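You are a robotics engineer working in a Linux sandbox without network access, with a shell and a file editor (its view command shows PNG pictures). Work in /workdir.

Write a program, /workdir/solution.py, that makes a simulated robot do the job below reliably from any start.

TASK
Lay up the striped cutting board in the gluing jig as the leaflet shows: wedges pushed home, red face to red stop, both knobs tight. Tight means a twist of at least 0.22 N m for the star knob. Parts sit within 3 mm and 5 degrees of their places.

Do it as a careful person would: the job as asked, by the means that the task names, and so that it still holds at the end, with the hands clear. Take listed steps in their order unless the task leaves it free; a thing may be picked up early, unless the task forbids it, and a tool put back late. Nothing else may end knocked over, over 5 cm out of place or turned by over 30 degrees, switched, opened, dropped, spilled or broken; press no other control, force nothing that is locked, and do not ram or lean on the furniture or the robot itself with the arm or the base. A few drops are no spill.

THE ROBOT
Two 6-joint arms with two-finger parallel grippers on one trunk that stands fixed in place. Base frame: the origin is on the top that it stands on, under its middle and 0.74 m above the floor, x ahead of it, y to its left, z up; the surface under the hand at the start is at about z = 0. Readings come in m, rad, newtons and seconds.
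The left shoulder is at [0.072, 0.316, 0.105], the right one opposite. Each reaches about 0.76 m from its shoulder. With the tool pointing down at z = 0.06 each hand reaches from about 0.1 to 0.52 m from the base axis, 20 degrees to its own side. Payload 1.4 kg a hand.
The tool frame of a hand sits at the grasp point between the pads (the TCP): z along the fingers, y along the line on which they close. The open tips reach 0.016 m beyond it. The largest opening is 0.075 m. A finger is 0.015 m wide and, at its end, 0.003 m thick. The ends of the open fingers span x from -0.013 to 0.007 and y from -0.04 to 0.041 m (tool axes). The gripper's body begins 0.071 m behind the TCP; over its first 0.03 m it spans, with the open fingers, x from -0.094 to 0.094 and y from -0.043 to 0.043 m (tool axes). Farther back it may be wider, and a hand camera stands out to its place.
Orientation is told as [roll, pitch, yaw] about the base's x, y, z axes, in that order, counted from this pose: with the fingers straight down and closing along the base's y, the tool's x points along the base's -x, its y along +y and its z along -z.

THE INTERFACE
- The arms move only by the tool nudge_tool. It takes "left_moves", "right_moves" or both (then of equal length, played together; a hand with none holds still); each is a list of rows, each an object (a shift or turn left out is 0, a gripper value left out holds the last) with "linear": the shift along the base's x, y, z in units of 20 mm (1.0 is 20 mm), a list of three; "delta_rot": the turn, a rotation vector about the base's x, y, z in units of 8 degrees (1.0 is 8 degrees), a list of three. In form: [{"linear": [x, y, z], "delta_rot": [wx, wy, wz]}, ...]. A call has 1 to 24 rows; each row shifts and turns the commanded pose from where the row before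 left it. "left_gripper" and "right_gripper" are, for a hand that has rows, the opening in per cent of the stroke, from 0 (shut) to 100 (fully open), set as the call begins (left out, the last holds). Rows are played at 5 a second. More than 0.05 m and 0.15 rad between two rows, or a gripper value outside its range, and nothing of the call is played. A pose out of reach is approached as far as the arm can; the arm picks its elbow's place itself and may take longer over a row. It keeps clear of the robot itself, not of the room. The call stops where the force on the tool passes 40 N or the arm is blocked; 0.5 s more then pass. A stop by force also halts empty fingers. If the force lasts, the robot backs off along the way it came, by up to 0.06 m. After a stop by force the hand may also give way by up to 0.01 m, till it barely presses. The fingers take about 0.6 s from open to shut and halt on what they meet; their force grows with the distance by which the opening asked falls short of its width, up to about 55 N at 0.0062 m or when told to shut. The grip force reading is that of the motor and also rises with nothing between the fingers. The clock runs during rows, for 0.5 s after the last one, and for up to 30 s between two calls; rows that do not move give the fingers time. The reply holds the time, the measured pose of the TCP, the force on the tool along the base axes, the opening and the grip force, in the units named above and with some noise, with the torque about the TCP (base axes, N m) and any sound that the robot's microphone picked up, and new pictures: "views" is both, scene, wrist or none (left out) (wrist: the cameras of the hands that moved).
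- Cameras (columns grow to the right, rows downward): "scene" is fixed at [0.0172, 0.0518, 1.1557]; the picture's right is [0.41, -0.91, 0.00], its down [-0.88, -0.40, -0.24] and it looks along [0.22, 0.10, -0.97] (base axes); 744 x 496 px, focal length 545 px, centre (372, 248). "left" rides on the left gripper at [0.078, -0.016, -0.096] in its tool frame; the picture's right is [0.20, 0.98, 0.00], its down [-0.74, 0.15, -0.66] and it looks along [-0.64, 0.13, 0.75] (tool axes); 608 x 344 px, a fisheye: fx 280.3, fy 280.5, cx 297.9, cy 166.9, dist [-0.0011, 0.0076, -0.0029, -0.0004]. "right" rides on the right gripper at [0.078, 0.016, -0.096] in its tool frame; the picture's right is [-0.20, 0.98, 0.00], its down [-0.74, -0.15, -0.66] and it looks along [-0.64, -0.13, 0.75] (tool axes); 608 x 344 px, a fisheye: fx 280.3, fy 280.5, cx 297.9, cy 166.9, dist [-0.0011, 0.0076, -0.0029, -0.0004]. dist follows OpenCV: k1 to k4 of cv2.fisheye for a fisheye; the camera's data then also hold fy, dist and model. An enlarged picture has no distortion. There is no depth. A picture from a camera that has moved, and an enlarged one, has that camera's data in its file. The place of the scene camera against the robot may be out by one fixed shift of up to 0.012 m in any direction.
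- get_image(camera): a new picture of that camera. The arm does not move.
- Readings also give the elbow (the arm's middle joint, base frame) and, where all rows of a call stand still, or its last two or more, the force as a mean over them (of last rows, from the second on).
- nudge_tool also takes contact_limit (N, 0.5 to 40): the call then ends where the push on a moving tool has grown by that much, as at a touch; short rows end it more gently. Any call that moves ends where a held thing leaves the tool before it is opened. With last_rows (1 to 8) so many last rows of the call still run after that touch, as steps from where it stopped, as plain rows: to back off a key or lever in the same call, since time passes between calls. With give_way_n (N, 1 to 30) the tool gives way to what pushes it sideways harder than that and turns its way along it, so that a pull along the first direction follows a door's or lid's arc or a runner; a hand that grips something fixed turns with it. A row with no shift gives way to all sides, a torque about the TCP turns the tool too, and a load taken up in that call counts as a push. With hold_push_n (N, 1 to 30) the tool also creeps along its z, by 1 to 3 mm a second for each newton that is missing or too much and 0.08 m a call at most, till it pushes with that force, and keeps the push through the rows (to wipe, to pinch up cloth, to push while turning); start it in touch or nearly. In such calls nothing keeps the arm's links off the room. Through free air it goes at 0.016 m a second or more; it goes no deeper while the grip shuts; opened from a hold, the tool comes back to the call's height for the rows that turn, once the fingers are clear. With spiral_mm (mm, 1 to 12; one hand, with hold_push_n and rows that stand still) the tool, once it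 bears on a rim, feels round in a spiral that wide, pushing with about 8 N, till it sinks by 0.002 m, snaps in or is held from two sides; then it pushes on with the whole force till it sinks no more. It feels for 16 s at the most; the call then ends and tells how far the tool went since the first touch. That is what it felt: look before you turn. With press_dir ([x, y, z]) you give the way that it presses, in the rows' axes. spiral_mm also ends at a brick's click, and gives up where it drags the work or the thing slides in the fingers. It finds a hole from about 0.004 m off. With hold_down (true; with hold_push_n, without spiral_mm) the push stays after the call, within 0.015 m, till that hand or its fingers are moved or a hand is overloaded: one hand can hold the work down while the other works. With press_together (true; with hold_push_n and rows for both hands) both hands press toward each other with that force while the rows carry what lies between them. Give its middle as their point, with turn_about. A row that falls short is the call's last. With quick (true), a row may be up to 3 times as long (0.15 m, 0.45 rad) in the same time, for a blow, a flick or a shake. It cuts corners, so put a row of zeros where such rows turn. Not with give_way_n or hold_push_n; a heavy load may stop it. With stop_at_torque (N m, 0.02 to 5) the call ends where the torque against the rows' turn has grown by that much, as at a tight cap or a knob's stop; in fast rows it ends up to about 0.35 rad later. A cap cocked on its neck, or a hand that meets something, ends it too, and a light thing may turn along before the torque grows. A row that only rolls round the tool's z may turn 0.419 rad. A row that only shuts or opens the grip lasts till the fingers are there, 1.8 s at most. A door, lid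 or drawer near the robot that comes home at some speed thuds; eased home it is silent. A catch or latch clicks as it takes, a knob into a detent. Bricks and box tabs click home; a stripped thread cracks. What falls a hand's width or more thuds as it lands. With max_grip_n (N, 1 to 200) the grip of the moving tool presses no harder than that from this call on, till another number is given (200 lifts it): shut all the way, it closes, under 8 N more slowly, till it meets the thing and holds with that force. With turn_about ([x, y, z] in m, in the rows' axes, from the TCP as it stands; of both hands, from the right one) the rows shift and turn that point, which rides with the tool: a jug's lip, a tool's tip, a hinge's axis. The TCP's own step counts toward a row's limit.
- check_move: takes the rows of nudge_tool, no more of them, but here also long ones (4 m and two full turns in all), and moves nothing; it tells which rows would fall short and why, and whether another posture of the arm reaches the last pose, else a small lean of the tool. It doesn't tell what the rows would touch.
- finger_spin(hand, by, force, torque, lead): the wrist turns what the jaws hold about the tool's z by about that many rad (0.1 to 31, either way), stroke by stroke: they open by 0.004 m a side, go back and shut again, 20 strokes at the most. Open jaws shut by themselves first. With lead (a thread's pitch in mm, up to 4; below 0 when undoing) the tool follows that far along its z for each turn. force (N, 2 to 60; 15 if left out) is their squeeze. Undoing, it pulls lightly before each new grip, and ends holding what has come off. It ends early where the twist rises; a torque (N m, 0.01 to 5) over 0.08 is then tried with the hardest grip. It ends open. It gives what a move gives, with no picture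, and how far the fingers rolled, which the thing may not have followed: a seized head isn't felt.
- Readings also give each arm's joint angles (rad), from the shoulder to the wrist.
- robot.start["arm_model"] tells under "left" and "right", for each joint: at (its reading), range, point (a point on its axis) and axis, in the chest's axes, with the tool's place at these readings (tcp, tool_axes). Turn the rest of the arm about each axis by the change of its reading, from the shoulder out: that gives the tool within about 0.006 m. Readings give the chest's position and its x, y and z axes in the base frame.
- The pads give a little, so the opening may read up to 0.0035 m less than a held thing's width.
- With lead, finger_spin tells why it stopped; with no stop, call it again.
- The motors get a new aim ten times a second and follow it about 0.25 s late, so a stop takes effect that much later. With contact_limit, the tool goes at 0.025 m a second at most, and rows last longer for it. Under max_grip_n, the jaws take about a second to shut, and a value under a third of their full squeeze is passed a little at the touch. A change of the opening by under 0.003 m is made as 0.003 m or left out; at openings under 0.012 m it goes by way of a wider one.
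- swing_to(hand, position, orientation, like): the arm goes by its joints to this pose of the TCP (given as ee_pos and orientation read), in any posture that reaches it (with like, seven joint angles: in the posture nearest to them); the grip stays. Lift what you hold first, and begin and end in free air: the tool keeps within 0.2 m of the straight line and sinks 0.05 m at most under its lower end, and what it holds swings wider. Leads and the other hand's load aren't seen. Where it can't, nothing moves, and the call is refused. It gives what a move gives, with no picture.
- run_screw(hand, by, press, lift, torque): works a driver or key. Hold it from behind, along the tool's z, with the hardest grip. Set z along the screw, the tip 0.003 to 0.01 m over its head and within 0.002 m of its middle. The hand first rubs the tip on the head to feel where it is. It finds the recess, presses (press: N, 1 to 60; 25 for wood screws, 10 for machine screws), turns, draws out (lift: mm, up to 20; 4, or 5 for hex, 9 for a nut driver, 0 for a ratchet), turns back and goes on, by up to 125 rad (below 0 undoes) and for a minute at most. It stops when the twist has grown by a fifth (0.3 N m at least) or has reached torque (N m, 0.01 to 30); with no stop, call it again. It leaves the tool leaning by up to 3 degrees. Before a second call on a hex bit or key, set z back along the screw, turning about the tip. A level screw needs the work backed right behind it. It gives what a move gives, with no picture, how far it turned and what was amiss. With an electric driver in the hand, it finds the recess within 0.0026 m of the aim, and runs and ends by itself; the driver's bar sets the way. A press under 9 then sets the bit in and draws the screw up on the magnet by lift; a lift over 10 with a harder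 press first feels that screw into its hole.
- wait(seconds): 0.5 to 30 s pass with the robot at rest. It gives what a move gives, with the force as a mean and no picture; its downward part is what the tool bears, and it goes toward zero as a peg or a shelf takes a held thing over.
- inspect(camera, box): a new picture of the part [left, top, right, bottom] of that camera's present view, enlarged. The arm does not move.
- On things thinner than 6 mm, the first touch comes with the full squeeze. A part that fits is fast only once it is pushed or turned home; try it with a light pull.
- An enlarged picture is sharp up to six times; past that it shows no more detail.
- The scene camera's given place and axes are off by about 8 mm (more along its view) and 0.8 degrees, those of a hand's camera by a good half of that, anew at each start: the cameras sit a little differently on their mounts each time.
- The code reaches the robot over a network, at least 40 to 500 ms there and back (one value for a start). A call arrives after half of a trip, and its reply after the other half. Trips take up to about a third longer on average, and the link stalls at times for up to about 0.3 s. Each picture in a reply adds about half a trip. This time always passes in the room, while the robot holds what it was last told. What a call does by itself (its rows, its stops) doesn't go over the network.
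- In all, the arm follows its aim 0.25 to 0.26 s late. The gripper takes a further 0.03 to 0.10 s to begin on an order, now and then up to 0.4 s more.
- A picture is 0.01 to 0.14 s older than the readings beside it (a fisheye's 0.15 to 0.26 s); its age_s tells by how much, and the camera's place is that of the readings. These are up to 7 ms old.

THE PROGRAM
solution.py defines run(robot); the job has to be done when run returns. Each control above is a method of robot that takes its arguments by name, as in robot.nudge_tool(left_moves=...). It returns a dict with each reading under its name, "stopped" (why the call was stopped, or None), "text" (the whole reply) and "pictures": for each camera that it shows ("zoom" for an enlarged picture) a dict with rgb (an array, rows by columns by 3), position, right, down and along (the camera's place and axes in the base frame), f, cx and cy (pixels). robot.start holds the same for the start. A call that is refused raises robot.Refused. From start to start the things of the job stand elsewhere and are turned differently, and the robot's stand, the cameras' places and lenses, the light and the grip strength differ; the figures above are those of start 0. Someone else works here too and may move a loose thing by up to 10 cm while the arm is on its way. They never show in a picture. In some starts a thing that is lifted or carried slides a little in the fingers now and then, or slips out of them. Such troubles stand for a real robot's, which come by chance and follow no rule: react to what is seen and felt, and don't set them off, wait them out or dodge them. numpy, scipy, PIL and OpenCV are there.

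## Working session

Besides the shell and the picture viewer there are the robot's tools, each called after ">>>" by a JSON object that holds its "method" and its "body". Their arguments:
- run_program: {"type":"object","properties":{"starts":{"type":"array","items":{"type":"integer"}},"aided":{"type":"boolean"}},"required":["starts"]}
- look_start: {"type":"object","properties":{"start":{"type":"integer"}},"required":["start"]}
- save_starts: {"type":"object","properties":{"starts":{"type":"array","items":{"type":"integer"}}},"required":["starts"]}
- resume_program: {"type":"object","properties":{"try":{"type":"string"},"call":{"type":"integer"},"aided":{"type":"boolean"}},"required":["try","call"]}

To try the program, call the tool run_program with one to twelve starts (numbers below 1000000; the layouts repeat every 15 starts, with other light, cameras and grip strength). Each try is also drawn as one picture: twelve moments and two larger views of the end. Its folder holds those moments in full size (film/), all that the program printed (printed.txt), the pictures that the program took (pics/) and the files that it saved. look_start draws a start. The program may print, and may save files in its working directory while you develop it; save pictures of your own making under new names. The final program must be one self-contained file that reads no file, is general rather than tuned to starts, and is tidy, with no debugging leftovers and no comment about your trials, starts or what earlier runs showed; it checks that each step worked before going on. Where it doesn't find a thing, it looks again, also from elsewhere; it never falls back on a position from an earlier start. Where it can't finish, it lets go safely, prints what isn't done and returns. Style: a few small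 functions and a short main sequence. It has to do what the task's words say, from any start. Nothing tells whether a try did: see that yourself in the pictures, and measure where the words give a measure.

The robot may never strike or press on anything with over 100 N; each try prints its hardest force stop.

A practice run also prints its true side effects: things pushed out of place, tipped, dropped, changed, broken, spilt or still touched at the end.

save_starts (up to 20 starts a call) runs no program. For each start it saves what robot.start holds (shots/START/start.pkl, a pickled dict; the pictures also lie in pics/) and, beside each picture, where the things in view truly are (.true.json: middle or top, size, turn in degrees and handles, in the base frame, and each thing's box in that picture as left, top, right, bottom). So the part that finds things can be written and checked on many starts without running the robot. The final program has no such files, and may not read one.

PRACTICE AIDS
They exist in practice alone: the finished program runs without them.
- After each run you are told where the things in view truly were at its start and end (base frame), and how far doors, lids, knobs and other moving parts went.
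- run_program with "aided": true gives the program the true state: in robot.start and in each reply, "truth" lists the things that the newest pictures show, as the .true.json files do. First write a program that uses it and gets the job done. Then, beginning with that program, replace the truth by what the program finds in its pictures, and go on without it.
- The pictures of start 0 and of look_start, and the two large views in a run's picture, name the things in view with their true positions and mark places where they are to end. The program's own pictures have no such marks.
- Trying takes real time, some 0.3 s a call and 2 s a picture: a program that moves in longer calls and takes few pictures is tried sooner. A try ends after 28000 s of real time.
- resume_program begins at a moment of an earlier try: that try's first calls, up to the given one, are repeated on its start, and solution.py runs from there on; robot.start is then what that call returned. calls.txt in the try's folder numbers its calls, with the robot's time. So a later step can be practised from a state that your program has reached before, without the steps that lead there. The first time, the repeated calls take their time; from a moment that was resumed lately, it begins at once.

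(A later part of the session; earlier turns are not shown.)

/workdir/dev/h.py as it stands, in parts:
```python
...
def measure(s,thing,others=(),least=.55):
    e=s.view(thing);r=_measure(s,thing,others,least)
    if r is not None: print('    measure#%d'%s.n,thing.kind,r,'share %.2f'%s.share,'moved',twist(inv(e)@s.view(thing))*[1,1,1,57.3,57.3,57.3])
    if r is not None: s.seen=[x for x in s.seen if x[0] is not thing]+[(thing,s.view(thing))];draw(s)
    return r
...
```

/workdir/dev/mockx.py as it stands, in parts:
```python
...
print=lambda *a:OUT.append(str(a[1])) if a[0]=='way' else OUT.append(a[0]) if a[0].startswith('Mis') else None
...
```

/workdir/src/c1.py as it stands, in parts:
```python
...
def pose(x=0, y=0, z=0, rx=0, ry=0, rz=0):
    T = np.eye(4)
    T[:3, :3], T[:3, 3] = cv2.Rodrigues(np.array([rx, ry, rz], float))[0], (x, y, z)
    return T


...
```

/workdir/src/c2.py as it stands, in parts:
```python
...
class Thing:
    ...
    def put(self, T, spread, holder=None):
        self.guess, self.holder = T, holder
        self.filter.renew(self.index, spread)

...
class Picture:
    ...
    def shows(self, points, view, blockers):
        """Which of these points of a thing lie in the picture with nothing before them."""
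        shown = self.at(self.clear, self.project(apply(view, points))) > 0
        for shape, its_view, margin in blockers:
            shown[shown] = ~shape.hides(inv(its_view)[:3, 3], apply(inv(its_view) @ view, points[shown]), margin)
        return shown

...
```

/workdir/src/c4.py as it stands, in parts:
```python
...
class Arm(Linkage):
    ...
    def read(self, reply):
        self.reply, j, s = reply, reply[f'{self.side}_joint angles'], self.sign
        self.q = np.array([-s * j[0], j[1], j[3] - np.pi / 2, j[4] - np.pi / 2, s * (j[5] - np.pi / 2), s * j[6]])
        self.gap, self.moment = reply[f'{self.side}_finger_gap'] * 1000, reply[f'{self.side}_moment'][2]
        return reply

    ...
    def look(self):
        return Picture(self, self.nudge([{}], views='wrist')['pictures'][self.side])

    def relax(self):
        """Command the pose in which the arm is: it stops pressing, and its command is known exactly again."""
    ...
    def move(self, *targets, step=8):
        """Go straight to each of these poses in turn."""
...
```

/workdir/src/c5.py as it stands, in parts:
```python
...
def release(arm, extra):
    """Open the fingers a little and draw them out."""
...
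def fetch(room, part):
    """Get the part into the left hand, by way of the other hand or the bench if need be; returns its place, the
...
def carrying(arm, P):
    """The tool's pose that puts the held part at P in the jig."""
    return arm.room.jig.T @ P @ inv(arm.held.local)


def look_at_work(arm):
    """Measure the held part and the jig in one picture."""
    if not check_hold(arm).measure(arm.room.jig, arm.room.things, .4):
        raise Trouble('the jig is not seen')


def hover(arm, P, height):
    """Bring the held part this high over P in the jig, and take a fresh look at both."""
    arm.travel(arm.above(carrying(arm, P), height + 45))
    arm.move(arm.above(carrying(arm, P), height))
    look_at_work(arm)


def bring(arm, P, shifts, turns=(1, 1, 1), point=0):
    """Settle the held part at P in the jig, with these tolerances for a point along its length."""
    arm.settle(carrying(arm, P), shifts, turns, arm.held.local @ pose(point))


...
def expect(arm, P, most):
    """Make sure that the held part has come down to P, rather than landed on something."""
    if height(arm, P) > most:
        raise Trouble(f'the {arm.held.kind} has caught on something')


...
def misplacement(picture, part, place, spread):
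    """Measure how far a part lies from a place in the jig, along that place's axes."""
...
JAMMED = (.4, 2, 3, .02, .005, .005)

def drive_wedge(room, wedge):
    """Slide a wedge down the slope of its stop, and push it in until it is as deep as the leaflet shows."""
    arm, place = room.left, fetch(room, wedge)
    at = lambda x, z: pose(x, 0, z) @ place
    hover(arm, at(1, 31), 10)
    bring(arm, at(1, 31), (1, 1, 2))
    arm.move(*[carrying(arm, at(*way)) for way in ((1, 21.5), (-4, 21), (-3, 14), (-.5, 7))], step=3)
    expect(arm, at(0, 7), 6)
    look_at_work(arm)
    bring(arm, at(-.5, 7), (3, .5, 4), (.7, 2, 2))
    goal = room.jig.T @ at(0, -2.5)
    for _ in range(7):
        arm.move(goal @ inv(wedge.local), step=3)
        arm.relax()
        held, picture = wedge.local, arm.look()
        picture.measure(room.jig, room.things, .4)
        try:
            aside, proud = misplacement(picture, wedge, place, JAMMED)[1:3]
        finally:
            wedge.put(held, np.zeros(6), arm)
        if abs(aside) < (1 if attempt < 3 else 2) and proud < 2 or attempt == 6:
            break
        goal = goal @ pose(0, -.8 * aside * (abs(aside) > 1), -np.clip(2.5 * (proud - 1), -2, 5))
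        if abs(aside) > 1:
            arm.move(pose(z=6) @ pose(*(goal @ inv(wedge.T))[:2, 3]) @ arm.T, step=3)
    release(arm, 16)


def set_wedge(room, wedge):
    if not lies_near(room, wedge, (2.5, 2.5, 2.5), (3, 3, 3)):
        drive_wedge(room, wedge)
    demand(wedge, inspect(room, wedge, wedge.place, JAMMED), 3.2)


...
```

```bash
cd /workdir && sed -n 1,400p src/c5.py
```

```text
# ---------------------------------------------------------------- finding

LOOKOUTS = {'left': [lookout(*view) for view in ((.4, -1), (-.1, -1), (-.5, -1), (-.8, 1), (-.3, 1), (.2, 1), (.7, 1))],
            'right': [np.array([.5, .1, -.2, -.1, 1.05, -1.9])]
            + [lookout(*view) for view in ((.4, 1), (-.1, 1), (.9, -1), (.5, -1), (.2, -1))]}


def seat_camera(arm):
    """Learn from its view of the fingers how the camera sits on the hand."""
    picture, own = arm.look(), Thing(arm.filter, 'fingers', fingers(round(arm.gap, 1)))
    own.put(pose(), [.1] * 3 + [.001] * 3, arm)
    bare = copy.copy(picture)
    bare.mask_hand([palm(round(arm.gap))])
    bare.measure(own, least=.7)
    picture.mask_hand([own.shape, palm(round(arm.gap))])
    return picture


def far_looks(arm):
    """Pictures from those of the arm's lookouts that have room."""
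    for q in LOOKOUTS[arm.side]:
        if arm.side == 'left' or arm.leeway(q, arm.obstacles(), least=60) > 50:
            arm.travel(q)
            yield seat_camera(arm)
    arm.park()


def close_looks(room, point):
    """Pictures of a place from three sides, taken by the nearer hand."""
    arm = min(room.arms, key=lambda arm: norm(point - arm.base[:3, 3]))
    x, y = point[:2] - arm.base[:2, 3]
    spot = pose(*arm.base[:2, 3], rz=np.arctan2(y, x)) @ pose(np.clip(np.hypot(x, y), 230, 470))
    arm.other.park()
    for turn in RANDOM.normal((-1.1, 0, 1.1), .15):
        views = [arm.above(spot @ pose(rz=turn * share) @ pose(-back) @ DOWN, height)
                 for share in (1, .6, .3) for height in (145, 190) for back in (100, 50, 0)]
        arm.travel(views[arm.first_free(views, arm.obstacles())])
        yield arm.look()


def survey(room):
    """Look over the bench with both hands and find the things on it."""
    pictures = []
    for arm in room.arms:
        arm.rise(45)
    for arm in room.arms:
        for picture in far_looks(arm):
            pictures.append(picture)
            if room.all('jig'):
                room.follow(picture, room.jig)
            elif len(pictures) >= 4:
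                room.discover(pictures, ['jig'])
        if not room.all('jig'):
            raise Trouble('the jig is not to be seen')
        room.discover(pictures, ['leaflet'])
    room.discover(pictures, WANTED)
    room.top = ConvexHull(np.concatenate([apply(thing.T, thing.shape.corners)[:, :2] for thing in room.things]
                                         + [[arm.base[:2, 3] for arm in room.arms]])).equations


def look_at_place(room, part, place):
    """A close picture of a part's place in the jig."""
    arm, middle = room.left, apply(room.jig.T @ place, part.shape.middle)
    turn = np.arctan2(*arm.T[1::-1, 0])
    views = [arm.above(pose(*middle, rz=turn + more) @ pose(-back) @ DOWN, 100)
             for back in ((80, 40, 0) if part.shape.long else (20, 0)) for more in (np.pi, 0, 2.5, -2.5)]
    arm.other.park()
    arm.travel(views[arm.first_free(views, arm.obstacles())])
    picture = arm.look()
    picture.measure(room.jig, room.things, .4)
    return picture


def knob_height(room, knob):
    """How far above its place a knob is seen on its stud; without end if it is not there."""
    picture, forget = look_at_place(room, knob, knob.place), knob.remember()
    for turn in (0, 20, 40):
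        knob.put(knob.place @ pose(z=3, rz=turn * DEG), (.5, .5, 4, .005, .005, .15), room.jig)
        if picture.measure(knob, room.things, .64):
            return (knob.local - knob.place)[2, 3]
    forget()
    return np.inf


def find(room, part):
    """Look for a part that is not where it was: close to the best guess, and failing that all over the bench."""
    if part.kind == 'knob' and knob_height(room, part) < 20:
        return
    for attempt, least in enumerate((.68, .66, .64, .6)):
        if attempt == 2:
            room.right.park()
            pictures = [*far_looks(room.left), *far_looks(room.right)]
            for picture in pictures:
                room.follow(picture, room.jig)
            if not room.seek(pictures, part, room.jig.middle, 650, .35):
                room.hunt(pictures, part, room.jig.middle, 650)
        pictures = list(close_looks(room, part.middle))
        for picture in pictures:
            room.refresh(picture, part)
        if room.hunt(pictures, part, part.middle, 250) > least:
            return
    raise Trouble(f'the {part.kind} is not to be seen')


# ---------------------------------------------------------------- taking and putting down

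DROP = {'wedge': 32, 'caul': 58, 'knob': 32}
Hold = collections.namedtuple('Hold', 'cost reach seat width fits')
Plan = collections.namedtuple('Plan', 'cost arm hold gap tool way_in')


@functools.cache
def holds(kind):
    """The ways to hold a part, the best first.  The tool's pose on the part is reach at first, and seat once the
    pads have turned the part square to them; fits tells whether it can be fitted in that hold."""
    slants = list(itertools.product((0, 10, 20, 32, 45), (0, 11) if kind == 'knob' else (0, 11, 22, 32)))
    if kind == 'knob':
        spots = [(0, pose(z=24), 37.2, True), (3, pose(z=28), 37.2, False), (4, pose(z=26, rz=np.pi / 6), 40, False)]
    elif kind == 'wedge':
        spots = [(2 * (k % 2) + (60 - z) / 8, pose(z=z, rz=k * np.pi / 2), 30 + 8 * (k % 2), k == 0 and z == 60)
                 for k in range(4) for z in (60, 45)]
    else:
        best, height, width, thickness = (-57, 23, 32, 25) if kind == 'caul' else (22, 27, STRIPS[kind], 30)
        on_side = pose(z=thickness / 2, rx=np.pi / 2) @ pose(z=18 - width / 4)
        spots = [(abs(x) / 5, pose(best + x, z=height), width, True) for x in (0, 10)]
        spots += [((x / 40) ** 2, pose(x, z=height), width, False) for x in (0, -25, 25, -50, 50, -75, 75, -95, 95)]
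        spots += [(abs(x + 60) / 20, pose(x) @ on_side, thickness, False) for x in (-60, -45, -80, -100, 75, 95)]
    if not SHAPES[kind].long:
        slants += [(lean, 0) for lean in (52, 60, 70, 90, 112, 135, 142, 150, 180)]
    slants, found = sorted({(a * lean, b * roll) for lean, roll in slants for a in (1, -1) for b in (1, -1)}), []
    for (cost, T, width, fits), (lean, roll) in itertools.product(spots, slants):
        reach, seat = [T @ pose(z=-10, rx=r * DEG) @ pose(ry=lean * DEG) @ pose(z=10) @ DOWN for r in (roll, 0)]
        found.append(Hold(cost + abs(lean) / 8 + abs(roll) / 4, reach, seat, width, fits and abs(lean) <= (32 if kind == 'knob' else 10)))
    return sorted(found, key=lambda hold: hold.cost)


def best_opening(arm, T, width, obstacles):
    """The leeway of the open hand at T, and the gap that gives it."""
    q = arm.solve(T, .05)
    if q is None or arm.solve(pose(z=30) @ T, .02) is None:
        return -1, 0
    obstacles = obstacles + [(BENCH, pose(z=-3))]
    return max((arm.leeway(q, obstacles, gap, least=10), gap) for gap in np.minimum(width + np.array([28, 18, 11, 6]), 75))


def fitting_place(arm, part, seat):
    """The way round in which a part that is held like this can be brought to its place in the jig, or None."""
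    reach = lambda P, z: arm.solve(pose(z=z) @ arm.room.jig.T @ P @ seat, .08)
    options = [P for P in likenesses(part.kind, part.place) if P[2, 2] > .9 and arm.side == 'left'
               and reach(P, 0) is not None and reach(P, DROP.get(part.kind, 20)) is not None]
    return min(options, key=lambda P: abs(reach(P, 0)[5]), default=None)


def plan_grasp(arms, part, T, most=np.inf, shunned=(), liked=()):
    """The best way to take a part that lies at T, with the tool rather near the liked poses than near the shunned.
    A way that needs a second grasp before fitting costs over 25."""
    best, alike = Plan(most, *[None] * 5), likenesses(part.kind, T)
    near = lambda tool, others: sum((apart(tool, other) < (22, .3)).all() for other in others)
    for hold, arm in itertools.product(holds(part.kind), arms):
        ways = [U for U in alike if (U @ hold.reach)[2, 2] < -.6] if hold.cost < best.cost else []
        direct = ways and hold.fits and fitting_place(arm, part, hold.seat) is not None
        cost = hold.cost + (0 if direct else 25 + (arm.side == 'right'))
        for U in ways if cost < best.cost else ():
            tool = U @ hold.reach
            leeway, gap = best_opening(arm, tool, hold.width, arm.obstacles([part]) + [(part.shape, U)])
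            if leeway > 1:
                total = (cost + max(8 - leeway, 0) ** 2 / 2 + abs(arm.solve(tool)[5]) / 2 + 2 * (arm.solve(tool, .15) is None)
                         + 3 * near(tool, shunned) ** 2 + 5 * (len(liked) - near(tool, liked)))
                if total < best.cost:
                    best = Plan(total, arm, hold, gap, tool, way_up(U @ hold.seat))
    return best


def upright(part):
    """The part's pose if it stands upright on the bench, else None."""
    T = max(likenesses(part.kind, part.T), key=lambda U: U[2, 2])
    return pose(*T[:2, 3], rz=np.arctan2(T[1, 0], T[0, 0])) if -8 < T[2, 3] < 4 and T[2, 2] > .994 else None


def still_there(room, picture, part):
    """Look whether a part lies as it did, or stands upright not far from there."""
    T, along = upright(part), 50 if part.shape.long and not part.holder else 3
    if T is None:
        part.put(part.local, (along, 3, 3, .03, .03, .03), part.holder)
    else:
        part.put(T, (along, 2.5, .3, .003, .003, .04))
    return picture.measure(part, room.things, .65) or T is not None and room.seek([picture], part, part.middle, 130, .45)


def approach(room, part):
    """Bring an open hand close over the part, looking at it twice on the way; returns the plan for the grasp."""
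    for _ in range(6):
        plan = plan_grasp([arm for arm in room.arms if not arm.held], part, part.T, shunned=part.tried)
        arm = plan.arm
        if arm is None:
            raise Trouble(f'no hand can get at the {part.kind}')
        part.tried.append(plan.tool)
        arm.other.park()
        arm.grip(75)
        arm.travel(arm.above(plan.tool, 90))
        for height in (90, 30):
            picture = arm.look()
            room.refresh(picture, part)
            if not still_there(room, picture, part):
                raise Trouble(f'the {part.kind} is gone')
            before, plan = plan, plan_grasp([arm], part, part.T, shunned=part.tried[:-1], liked=[plan.tool])
            if plan.arm is None or (apart(plan.tool, before.tool) > (height / 3, .4)).any():
                break
            if height < 90:
                return plan
            low = pose(*30 * plan.way_in) @ plan.tool
            if arm.leeway(arm.solve(low, -.1), arm.obstacles()) < 8:
                arm.grip(plan.gap)
            arm.move(low)
        arm.rise(50)
    raise Trouble(f'the {part.kind} is not seen well')


def check_hold(arm):
    """Look where the held part sits in the hand; it may have slid."""
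    part, picture = arm.held, arm.look()
    for least, (shift, turn) in itertools.product((.8, .68, .55), ((2, .03), (7, .15))):
        part.put(part.local, (8 if part.kind == 'caul' else 2.5 if part.shape.long else shift, .7, shift, .01, turn, .007), arm)
        if picture.measure(part, arm.room.things, least):
            return picture
    raise Trouble(f'the {part.kind} is not in the hand as it should be')


def pick(room, part):
    """Take the part from where it lies, or from the other hand, and lift it; returns the arm that has it."""
    _, arm, hold, gap, T, way_in = approach(room, part)
    arm.grip(gap)
    arm.settle(pose(*24 * way_in) @ T, (2.5, 1.5, 2), at=pose(z=TIP))
    arm.move(T, step=6)
    if (arm.T - T)[2, 3] < 10:
        arm.settle(T, (5, 5, 3), (4, 4, 4), tries=2)
    if (arm.T - T)[2, 3] > 6:
        raise Trouble(f'a finger has landed on something at the {part.kind}')
    arm.grip(0)
    if not -4.5 < arm.gap - hold.width < 2.5:
        raise Trouble(f'the fingers have missed the {part.kind}')
    if arm.other.held:
        release(arm.other, 20)
        arm.other.park()
    part.put(pose(*(inv(arm.T) @ T)[:3, 3] * (1, 0, 1)) @ inv(hold.seat), np.zeros(6), arm)
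    arm.held = part
    arm.rise(80)
    if part.kind == 'cherry' and (arm.gap > 28.4) != (hold.width > 29):  # only the fingers can tell its two widths apart
        part.put(part.local @ pose(z=15, rx=np.pi / 2) @ pose(z=-15), np.zeros(6), arm)
    check_hold(arm)
    part.tried.clear()
    return arm


def release(arm, extra):
    """Open the fingers a little and draw them out."""
    part = arm.held
    part.put(part.T, (3, 3, 2, .02, .02, .03))
    arm.held = None
    arm.grip(arm.gap + extra)
    arm.relax()
    arm.rise(90)
    arm.grip(75)


def on_its_side(arm):
    return arm.held.shape.long and abs(arm.held.local[1, 2]) > .7


def resting_pose(arm, seat, righted):
    """A pose on the bench for the part that is held in this seat: upright as nearly as the hand allows, or else with
    the fingers straight down."""
    axis = unit(np.cross(seat[:3, 2], (0, 0, -1)))
    for angle in np.arange(0 if righted else np.arccos(-seat[2, 2].clip(-1, 1)), 4, .02):
        T = pose(0, 0, 0, *angle * axis)
        T[2, 3] = -apply(T, arm.held.shape.corners)[:, 2].min()
        if not righted or clearance([(piece, T @ seat) for piece in hand(arm.gap, arm.sign)], [(BENCH, pose())]) > 3:
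            break
    return T @ seat @ arm.held.local


def free_spot(arm, righted):
    """A bare spot on the bench where the held part can be put down, if possible for the left hand to take and fit."""
    room, part, options = arm.room, arm.held, []
    seats = [inv(U) for U in likenesses(part.kind, part.local)]
    rests = [resting_pose(arm, seat, righted) for seat in seats if seat[2, 2] < min(other[2, 2] for other in seats) + .5]
    obstacles = arm.obstacles()
    has_room = lambda q: q is not None and arm.leeway(q, obstacles, arm.gap + 10, least=8) > 7
    for x, y, turn in RANDOM.uniform((110, -400, -np.pi), (500, 600, np.pi), (40000, 3)):
        if len(options) < 200 and (room.top @ (x, y, 1)).max() < -20:
            spot = pose(x, y, rz=turn)
            T = spot @ rests[RANDOM.integers(len(rests))]
            q = arm.solve(T @ inv(part.local), .1)
            space = 0 if q is None else clearance([(part.shape, T)], obstacles + [(LIMBS[0], arm.base)], 45)
            options += [(space - norm((T - part.T)[:2, 3]) / 40, spot, T)] * int(space > 12 and has_room(q))
    for most, (_, spot, T) in itertools.product((3, 20, 60), sorted(options, key=lambda option: -option[0])):
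        tool = T @ inv(part.local)
        if (has_room(arm.solve(pose(z=28) @ tool)) and has_room(arm.solve(arm.above(tool, 80)))
                and plan_grasp(room.arms, part, spot, most).arm):
            return T
    if righted:
        return free_spot(arm, False)
    raise Trouble(f'there is no room to put down the {part.kind}')


def put_down(arm):
    """Put the held part on a free spot, pressing it lightly so that it does not fall."""
    arm.other.park()
    part, spot = arm.held, free_spot(arm, not on_its_side(arm))
    arm.travel(arm.above(spot @ inv(part.local), 80))
    with contextlib.suppress(Trouble):
        arm.room.refresh(check_hold(arm))
    with contextlib.suppress(Trouble):
        arm.move(*[pose(z=z) @ spot @ inv(part.local) for z in (28, -5)], step=6)
    if (part.T - spot)[2, 3] > 12:
        raise Trouble(f'the {part.kind} does not come down on the bench')
    release(arm, 15)


def hold_out(arm):
    """Hold a long part out to the other hand, with its top toward that."""
    tools = [pose(x, 0, z, rx=arm.sign * np.pi / 4) @ inv(U) for z in (115, 150) for x in (300, 340, 260)
             for U in likenesses(arm.held.kind, arm.held.local)]
    arm.travel(tools[arm.first_free(tools, arm.obstacles())])
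    arm.parked = arm.goal
    check_hold(arm)


def fetch(room, part):
    """Get the part into the left hand, by way of the other hand or the bench if need be; returns its place, the
    right way round."""
    for _ in range(5):
        arm = pick(room, part)
        seat = inv(part.local)
        place = fitting_place(arm, part, seat)
        if place is not None and any((apart(hold.seat, seat) < (11, .2)).all() for hold in holds(part.kind) if hold.fits):
            return place
        if on_its_side(arm):
            hold_out(arm)
            continue
        put_down(arm)
        if upright(part) is None:
            find(room, part)
    raise Trouble(f'the {part.kind} does not come into the right hold')


# ---------------------------------------------------------------- fitting

def carrying(arm, P):
    """The tool's pose that puts the held part at P in the jig."""
    return arm.room.jig.T @ P @ inv(arm.held.local)


def look_at_work(arm):
    """Measure the held part and the jig in one picture."""
    if not check_hold(arm).measure(arm.room.jig, arm.room.things, .4):
        raise Trouble('the jig is not seen')


def hover(arm, P, height):
    """Bring the held part this high over P in the jig, and take a fresh look at both."""
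    arm.travel(arm.above(carrying(arm, P), height + 45))
    arm.move(arm.above(carrying(arm, P), height))
    look_at_work(arm)


def bring(arm, P, shifts, turns=(1, 1, 1), point=0):
    """Settle the held part at P in the jig, with these tolerances for a point along its length."""
    arm.settle(carrying(arm, P), shifts, turns, arm.held.local @ pose(point))


def height(arm, P, point=0):
    """How far a point along the held part is above where it would be at P."""
    return ((arm.held.T - arm.room.jig.T @ P) @ pose(point))[2, 3]


def expect(arm, P, most):
    """Make sure that the held part has come down to P, rather than landed on something."""
    if height(arm, P) > most:
        raise Trouble(f'the {arm.held.kind} has caught on something')


def feed(arm, P, turns, hole=0):
    """Lower the held part to P, and then to spots farther and farther around, until its hole sinks over the stud."""
    for k in range(16):
        radius = np.sqrt(k + 2) * (k > 0)
        spot = P @ pose(.6 + radius * np.cos(2.4 * k - 2), radius * np.sin(2.4 * k - 2))  # the hand gives inward
        bring(arm, pose(z=12) @ spot, (.6, .6, 1.5), turns, hole)
        arm.move(carrying(arm, spot), step=2)
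        print('feed', height(arm, P, hole), (inv(arm.room.jig.T @ P) @ arm.held.T @ pose(hole))[:2, 3] - (hole, 0))
        if height(arm, P, hole) < 4:
            return
    raise Trouble(f'the {arm.held.kind} does not go over its stud')


def lies_near(room, part, shifts, turns):
    """Whether the part is believed to lie within these shifts (mm) and turns (degrees) of its place."""
    misses = [twist(inv(room.jig.T @ part.place) @ U) for U in likenesses(part.kind, part.T)]
```

```bash
cd /workdir && sed -n 520,700p src/c5.py; diff dev/old/src_h/c5.py src/c5.py; diff dev/old/src_h/c4.py src/c4.py
```

```text
    demand(caul, inspect(room, caul, caul.place, (1, 1, 3, .03, .02, .01)))


def onto_stud(room, knob):
    """Lower a knob over its stud until it rests on the thread."""
    arm, place = room.left, fetch(room, knob)
    over = lambda depth: pose(z=STUD_TOP - CAUL_TOP - depth) @ place
    hover(arm, over(-7), 6)
    feed(arm, over(8), (1, 1, 5))
    arm.move(carrying(arm, over(20)), step=3)
    expect(arm, over(20), 6)
    release(arm, 17)


def mount_knob(room, knob):
    outward = -(inv(room.jig.T @ knob.place) @ room.left.base)[:2, 3]
    knob.place = knob.place @ pose(rz=np.arctan2(outward[1], outward[0]))
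    if not lies_near(room, knob, (4, 4, 20), (12, 12, 31)):
        onto_stud(room, knob)
    if knob_height(room, knob) > 20:
        raise Trouble('the knob is not on its stud')


def turning_way(arm, knob, tool):
    """The hand's lean and the two ends of a stroke, in degrees, with which there is reach and room at a knob."""
    free = lambda T: arm.solve(T, .08) is not None and arm.leeway(arm.solve(T), arm.obstacles([knob]), 54) > 3
    for (first, last), lean in itertools.product(((60, -60), (60, 0), (0, -60)), (0, -10, 10, -20, -32)):
        if all(free(tool(lean, turn)) for turn in range(last, first + 1, 30)):
            return lean, first, last
    raise Trouble('there is no room to turn the knob')


def turn_knob(room, knob, angle):
    """Turn a knob clockwise, stroke by stroke, by so many degrees or until it resists with about twice the twist
    asked; tells whether it does."""
    arm, felt, way = room.left, [0, 0, 0], np.sign(angle)
    tight = lambda: np.mean(felt[-3:]) > .42
    tool = lambda lean, turn: room.jig.T @ knob.place @ pose(z=14, rz=turn * DEG) @ pose(ry=lean * DEG) @ pose(z=10) @ DOWN
    lean, *ends = turning_way(arm, knob, tool)
    first, last = ends[::way]
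    print('way', (lean, first, last))
    arm.grip(54)
    if apart(arm.T, tool(lean, 0))[0] > 25:
        arm.rise(max(155 - arm.T[2, 3], 0))
        arm.travel(arm.above(tool(lean, first), 50))
    for _ in range(angle // (first - last)):
        arm.move(tool(lean, first + 5 * way), tool(lean, first), step=35)
        idle, turn = np.clip(arm.moment, .05, .25), first
        arm.settle(tool(lean, first), (5, 4, 4), (3, 3, 3))
        arm.grip(0)
        while turn != last and not tight():
            if not 33 < arm.gap < 40.5:
                raise Trouble('the fingers have missed the knob')
            turn -= way * min(60 if felt[-1] < .1 else 10, abs(turn - last))
            arm.move(pose(z=-1) @ tool(lean, turn), step=35)
            felt.append((arm.moment - idle) * (way > 0))
            print('   turn', turn, arm.moment, arm.gap, idle)
        arm.relax()
        arm.grip(54)
        if tight():
            return True
    return False


def clamp(room):
    """Tighten both knobs.  One that is tight alone tilts the caul, so it is eased while the other is run down."""
    near, far = room.fitted[-2:]
    for knob, angle in ((near, 3600), (near, -600), (far, 3600), (near, 3600)):
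        if turn_knob(room, knob, angle) != (angle > 0):
            raise Trouble('the knob does not get tight')
    room.left.rise(80)
    room.left.grip(75)
    if max(knob_height(room, far), knob_height(room, near)) > 2:
        raise Trouble('a knob is not seen to be run down')


# ---------------------------------------------------------------- the job

def steps():
    """Each part's kind, its place in the jig and how it is fitted, in the leaflet's order."""
    widths = np.array([STRIPS[wood] for wood in LAY_UP])
    return ([(wood, pose(x, 0, PLATE, rz=np.pi / 2), lay_strip) for wood, x in zip(LAY_UP, widths / 2 - np.cumsum(widths))]
            + [('wedge', pose(-155, y, PLATE + 12), set_wedge) for y in (STOP_Y, -STOP_Y)]
            + [('caul', pose(np.mean(STUD_X), 0, STRIP_TOP), lay_caul)]
            + [('knob', pose(x, 0, CAUL_TOP), mount_knob) for x in STUD_X[::-1]])


def let_go(room):
    """Empty the hands and lift them clear, putting down what they hold."""
    for arm in sorted(room.arms, key=lambda arm: bool(arm.held)):
        arm.relax()
        if arm.dropped():
            arm.held.put(pose(*arm.held.middle[:2], rz=np.arctan2(*arm.held.T[1::-1, 0])), np.zeros(6))
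            arm.held = None
        if not arm.held and arm.gap > 8:
            arm.grip(arm.gap + 8)
        if arm.T[2, 3] < 170:
            arm.rise(np.clip(145 - arm.T[2, 3], 50, 90))
        if arm.held:
            put_down(arm)
        arm.grip(75)


def easiest(room, kind, place):
    """The loose part of this kind to go on with: one that lies on the jig, or else the one that is easiest to take."""
    for part in room.loose(kind):
        part.place = place
        if room.jig.shape.distances(apply(inv(room.jig.T) @ part.T, part.shape.feelers) * (1, 1, 0) + (0, 0, 9)).min() < -8:
            return part
    return min(room.loose(kind), key=lambda part: plan_grasp(room.arms, part, part.T, shunned=part.tried).cost)


def fit(room, kind, place, method):
    """Fit a part of this kind, after finding again the one with which there was a mishap."""
    if room.in_work:
        find(room, room.in_work)
    room.in_work = easiest(room, kind, place)
    method(room, room.in_work)
    room.fitted.append(room.in_work)
    room.in_work = None


def persist(room, step, *details):
    """Do a step; after a mishap, let go and start it over."""
    for attempt in range(8):
        try:
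            if attempt:
                let_go(room)
            return step(room, *details)
        except Trouble as trouble:
            print(f'Mishap: {trouble}.')
    raise Trouble('too many mishaps')


def run(robot):
    room = Room(robot)
    try:
        persist(room, survey)
        for step in steps():
            persist(room, fit, *step)
        persist(room, clamp)
    except Trouble:
        print('Giving up. Not done:', ', '.join([step[0] for step in steps()[len(room.fitted):]] + ['tightening the knobs']))
        with contextlib.suppress(Trouble):
            let_go(room)
    for arm in room.arms:
        with contextlib.suppress(Trouble):
            arm.park()
385,389c385,391
< def feed(arm, P, hole=0, wiggle=pose):
<     """Press the held part toward P, and wiggle it wider and wider until its hole has sunk over the stud."""
<     spiral = [P @ wiggle(*(2 + a / 6) * np.array([np.cos(a), np.sin(a)])) for a in np.arange(0, 24, .5)]
<     for way in ([P], *np.split(np.array(spiral), 8)):
<         arm.move(*[carrying(arm, U) for U in way], step=2)
---
> def feed(arm, P, turns, hole=0):
>     """Lower the held part to P, and then to spots farther and farther around, until its hole sinks over the stud."""
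>     for k in range(16):
>         radius = np.sqrt(k + 2) * (k > 0)
>         spot = P @ pose(.6 + radius * np.cos(2.4 * k - 2), radius * np.sin(2.4 * k - 2))  # the hand gives inward
>         bring(arm, pose(z=12) @ spot, (.6, .6, 1.5), turns, hole)
>         arm.move(carrying(arm, spot), step=2)
471,473c473,475
<     goal = carrying(arm, at(0, -5))
<     for _ in range(4):
<         arm.move(goal, step=3)
---
>     goal = room.jig.T @ at(0, -2.5)
>     for _ in range(7):
>         arm.move(goal @ inv(wedge.local), step=3)
478c480
<             proud = misplacement(picture, wedge, place, JAMMED)[2]
---
>             aside, proud = misplacement(picture, wedge, place, JAMMED)[1:3]
481c483
<         if proud < 1:
---
>         if abs(aside) < (1 if attempt < 3 else 2) and proud < 2 or attempt == 6:
483c485,487
<         goal = pose(z=-min(2.5 * proud, 6)) @ goal
---
>         goal = goal @ pose(0, -.8 * aside * (abs(aside) > 1), -np.clip(2.5 * (proud - 1), -2, 5))
>         if abs(aside) > 1:
>             arm.move(pose(z=6) @ pose(*(goal @ inv(wedge.T))[:2, 3]) @ arm.T, step=3)
499,501c503,510
<     bring(arm, over(-5, 3), (.7, .7, 2), (1, .7, .4), -HOLE_X)
<     feed(arm, over(8, 3), -HOLE_X)
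<     feed(arm, over(13), HOLE_X, lambda x, y: about_hole(rz=y / 120))
---
>     feed(arm, over(8, 3), (1, .7, .4), -HOLE_X)
>     for swing in (0, 1, -1, 2, -2, 3, -3):
>         arm.move(carrying(arm, over(13) @ about_hole(rz=swing * DEG)), step=2)
>         print('feed', height(arm, over(13), HOLE_X), swing, 0)
>         if height(arm, over(13), HOLE_X) < 5.5:
>             break
>     else:
>         raise Trouble('the caul does not go over its second stud')
519,520c528
<     bring(arm, over(-4), (.6, .6, 1.5), (1, 1, 5))
<     feed(arm, over(8))
---
>     feed(arm, over(8), (1, 1, 5))
131c131,133
<         return self.room.solids(self.held, *but) + self.other.body(self.other.parked) + [(BERTH, self.other.base)]
---
>         """All that is known, with the other arm and the berth that the robot keeps around it but for a hand-over."""
>         base, *limbs = self.other.body(self.other.parked)
>         return [*self.room.solids(self.held, *but), base, *[(shape.grown(0 if self.other.held else 50), T) for shape, T in limbs]]
191,192c193,195
<             postures = [lookout(self.sign * heading, self.sign) for heading in (.7, .3, 0, -.3, -.6)]
<             self.parked = next((q for q in postures if self.leeway(q, self.obstacles(), least=80) > 60), postures[-1])
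---
>             postures = [lookout(self.sign * heading, self.sign) + (0, -back, back, 0, 0, 0)
>                         for heading, back in ((.7, 0), (.3, 0), (0, .45), (-.6, .45))]
>             self.parked = next((q for q in postures if self.leeway(q, self.room.solids(), least=80) > 45), postures[-1])
```

```bash
cd /workdir && python3 - <<'E'
s=open('src/c5.py').read()
a=s.index('def drive_wedge'); b=s.index('def set_wedge')
new='''def sight_wedge(arm, place):
    """How far the held wedge is seen beside and above its place, once the hand has stopped pressing."""
    arm.relax()
    wedge, held, picture = arm.held, arm.held.local, arm.look()
    picture.measure(arm.room.jig, arm.room.things, .4)
    try:
        return misplacement(picture, wedge, place, JAMMED)[1:3]
    finally:
        wedge.put(held, np.zeros(6), arm)


def drive_wedge(room, wedge):
    """Slide a wedge down the slope of its stop, and push it in until it sits as the leaflet shows."""
    arm, place = room.left, fetch(room, wedge)
    at = lambda *shift: pose(*shift) @ place
    hover(arm, at(1, 0, 31), 10)
    bring(arm, at(1, 0, 31), (1, 1, 2))
    arm.move(*[carrying(arm, at(x, 0, z)) for x, z in ((1, 21.5), (-4, 21), (-3, 14), (-.5, 7))], step=3)
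    expect(arm, at(0, 0, 7), 6)
    look_at_work(arm)
    bring(arm, at(-.5, 0, 7), (3, .5, 4), (.7, 2, 2))
    y, heights = 0, [-2.5]
    for allowed in (1, 1, 1, 1.5, 1.5, 2, 2):
        arm.move(*[carrying(arm, at(0, y, z)) for z in heights], step=3)
        aside, proud = sight_wedge(arm, place)
        print('feed', proud, aside, (y, heights))
        anew = abs(aside) > allowed or proud < -allowed
        if not anew and proud < 2:
            break
        y -= .8 * aside * (abs(aside) > allowed)
        heights = [7] * int(anew) + [heights[-1] - np.clip(2 * (proud - 1), -2, 5)]
    release(arm, 16)


'''
open('src/c5.py','w').write(s[:a]+new+s[b:])
E
cat dev/mall.sh; cat dev/mockx.py; cat dev/final.py; cat dev/mk.sh
```

```text
#!/bin/bash
cd /workdir; export OMP_NUM_THREADS=1; python3 dev/mock.py 0$1 1$1 2$1 3$1 4$1 5$1 6$1 7$1 > dev/o1 2>&1 & python3 dev/mock.py 8$1 9$1 10$1 11$1 12$1 13$1 14$1 > dev/o2 2>&1; wait; cat dev/o1 dev/o2
Arm.moment=property(lambda s:.9,lambda s,v:None)
def misplacement(pic,part,place,spread):
    part.put(place,spread,pic.arm.room.jig);return np.array([0,0,-.5,0,0,0])
print=lambda *a:OUT.append(str(a[1])) if a[0]=='way' else OUT.append(a[0]) if a[0].startswith('Mis') else None
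_tk=turn_knob
def turn_knob(room,*a):
    room.left.want=37;r=_tk(room,*a);room.left.want=0;return r
_fs=free_spot
def free_spot(arm,*a):
    global sorted
    import builtins
    sorted=lambda o,**k:(OUT.append('{%d}'%len(o)) if isinstance(o,list) and o and len(o[0])==3 else 0,builtins.sorted(o,**k))[1]
    try: return _fs(arm,*a)
    finally: sorted=builtins.sorted
_route=Arm.route
def route(s,goal):
    try: return _route(s,goal)
    except Trouble:
        load=[(s.held.shape,s.held.local)] if s.held else []
        O=[(t.kind,[(t.shape,t.T)]) for t in s.room.things+s.room.fixtures() if t is not s.held]+[('other',s.other.body(s.other.q)),('bench',[(BENCH,pose())]),('self',[])]
        _print('ROUTE',s.goal,goal,s.tool(s.goal)[:3,3],s.tool(goal)[:3,3],s.other.q)
        for f in np.linspace(0,1,11):
            q=s.goal+f*(goal-s.goal);_print('   ',round(f,1),[(k,round(l)) for k,o in O for l in [s.leeway(q,o,load=load)] if l<18])
        raise
Arm.route=route

_ho=hold_out
def hold_out(arm): _ho(arm);OUT.append('OUT%s'%arm.held.middle.round())
def knob_height(room,k): look_at_place(room,k,k.place);k.put(k.place,np.zeros(6),room.jig);return 0
import glob,re
s=''.join(open(f).read() for f in sorted(glob.glob('/workdir/src/c[1-9].py')))
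s=s.replace("\n    def note(self, *a):\n        pass\n","")
s=''.join(l for l in s.splitlines(True) if not re.match(r"\s*(self\.note\(|print\('(feed|way|   turn)')",l))
open('/workdir/solution.py','w').write(s);compile(s,'solution.py','exec');print('final',s.count('\n'),'lines')
#!/bin/bash
# usage: mk.sh UPTO [RESUME_PKL] [experiment.py]   |  mk.sh final
cd /workdir
if [ "$1" = final ]; then python3 dev/final.py; exit; fi
{ cat src/c[1-9].py dev/h.py; echo "UPTO=$1"; if [ -n "$2" ]; then echo "RESUME='/workdir/$2'"; else echo "RESUME=None"; fi; [ -n "$3" ] && cat $3; } > solution.py
python3 -m py_compile solution.py && echo ok
```

```bash
cd /workdir && time bash dev/mall.sh 2>&1 | cut -c1-400
```

```text
0 23s rows 2797 chL0 maL0 waL0 paL0 maL28(-3,-19,0) {200} maL1 chL0 weR27(0,0,0) {200} weL2 weR28(1,0,15) {200} weL1 caL0 knR26(0,0,0) {200} knL3 knR27(0,0,0) {200} knL3 (0, 60, -60) (0, -60, 60) (0, 60, -60) (0, 60, -60)
1 14s rows 2542 chL0 maL0 waR27(-60,0,90) OUT[300.  11. 126.] waL0 paL6(22,0,-21) maL0 chL0 weL4(-1,-9,10) weR30(-5,-32,0) {200} weL0 caL6(-58,-9,10) knL0 knR26(0,0,0) {200} knL3 (0, 60, -60) (0, -60, 60) (-10, 60, -60) (0, 60, -60)
2 11s rows 2515 chL0 maL0 waL2 paL0 maL4(20,-9,-10) chL2 weL26(1,0,15) {200} weL1 weR28(-1,-9,0) {200} weL1 caR27(0,0,0) {200} caL1 knL0 knL4(-5,-32,0) (0, 60, -60) (0, -60, 60) (0, 60, -60) (0, 60, -60)
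3 16s rows 2638 chL0 maL2 waL0 paL0 maL7(22,0,21) chL0 weL7(-1,-9,21) weL27(1,0,15) {200} weL3 caR27(0,0,0) {200} caL1 knR27(0,0,0) {200} knL3 knR27(0,0,0) {200} knL3 (0, 60, -60) (0, -60, 60) (0, 60, -60) (0, 60, -60)
4 14s rows 2366 chL0 maL4 waL1 paL0 maL22(20,-9,-31) chL0 weR26(0,0,0) {200} weL2 weR29(3,0,31) {200} weL1 caL0 knL0 knL1 (0, 60, -60) (0, -60, 60) (0, 60, -60) (0, 60, -60)
5 12s rows 2404 chL0 maL0 waL0 paL0 maL4(20,-9,-10) chL0 weL1 weR28(1,0,15) {200} weL1 caR26(0,0,0) {200} caL1 knL1 knL13(-5,-31,-10) (0, 60, -60) (0, -60, 60) (0, 60, -60) (0, 60, -60)
6 13s rows 2104 chL0 maL0 waL0 paL2 maL0 chL4(20,-9,-10) weL0 weL28(0,-7,-7) {200} weL0 caL0 knL1 knL4(-5,-32,0) (0, 60, -60) (0, -60, 60) (0, 60, -60) (0, 60, -60)
7 37s rows 2472 chL5(23,9,-10) maL0 waL0 paL0 maL41(-80,-31,-10) {200} maL1 chL32(-53,-19,-10) {200} chL1 weL27(0,0,0) {200} weL0 weL29(-5,-32,0) {200} weL0 caL1 knL8(1,9,-10) knL8(3,19,-10) (0, 60, -60) (0, -60, 60) (-10, 60, -60) (0, 60, -60)
8 19s rows 2471 chL0 maL0 waL0 paL0 maL24(20,-9,-31) chL1 weL24(0,0,0) weL26(1,0,15) {200} weL1 caL0 knR27(0,0,0) {200} knL3 knR30(-5,-32,0) {200} knL3 (0, 60, -60) (0, -60, 60) (0, 60, -60) (0, 60, -60)
9 16s rows 2535 chL0 maL0 waL2 paL0 maL29(-5,-32,0) {200} maL2 chL0 weL25(0,0,0) {200} weL1 weR26(0,0,0) {200} weL1 caR27(0,0,0) {200} caL1 knL0 knL4(-5,-32,0) (0, 60, -60) (0, -60, 60) (0, 60, -60) (0, 60, -60)
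10 10s rows 2370 chL0 maL0 waL1 paL0 maL1 chL0 weL1 weR26(0,0,0) {200} weL1 caL2 knL0 knR26(0,0,0) {200} knL3 (0, 60, -60) (0, -60, 60) (0, 60, -60) (0, 60, -60)
11 24s rows 2607 chL0 maL0 waL1 paL0 maL42(16,-31,-21) {200} maL0 chL0 weL25(0,0,0) {200} weL1 weR35(0,-40,-40) {200} weL1 caL5(-57,0,10) knL0 knR28(1,9,0) {200} knL3 (0, 60, -60) (0, -60, 60) (0, 60, -60) (0, 60, -60)
12 17s rows 2566 chL0 maL0 waR26(22,0,0) {200} waL1 paL0 maL1 chL0 weR27(0,0,0) {200} weL2 weR29(-3,-19,0) {200} weL2 caL0 knL0 knL0 (0, 60, -60) (0, -60, 60) (0, 60, -60) (0, 60, -60)
13 13s rows 2220 chL0 maL3 waL0 paL0 maL7(22,0,21) chL0 weL7(-1,-9,21) weR26(0,0,0) {200} weL2 caL0 knL0 knL13(-5,-31,10) (0, 60, -60) (0, -60, 60) (0, 60, -60) (0, 60, -60)
14 11s rows 2220 chL0 maL2 waL3 paL0 maL0 chL0 weL0 weR30(0,-17,0) {200} weL3 caL2 knL0 knL4(-5,-32,0) (0, 60, -60) (0, -60, 60) (0, 60, -60) (0, 60, -60)
real	2m20.140s
user	4m5.975s
sys	0m0.378s
```

```bash
cd /workdir && dev/mk.sh 11
```

```text
ok
```

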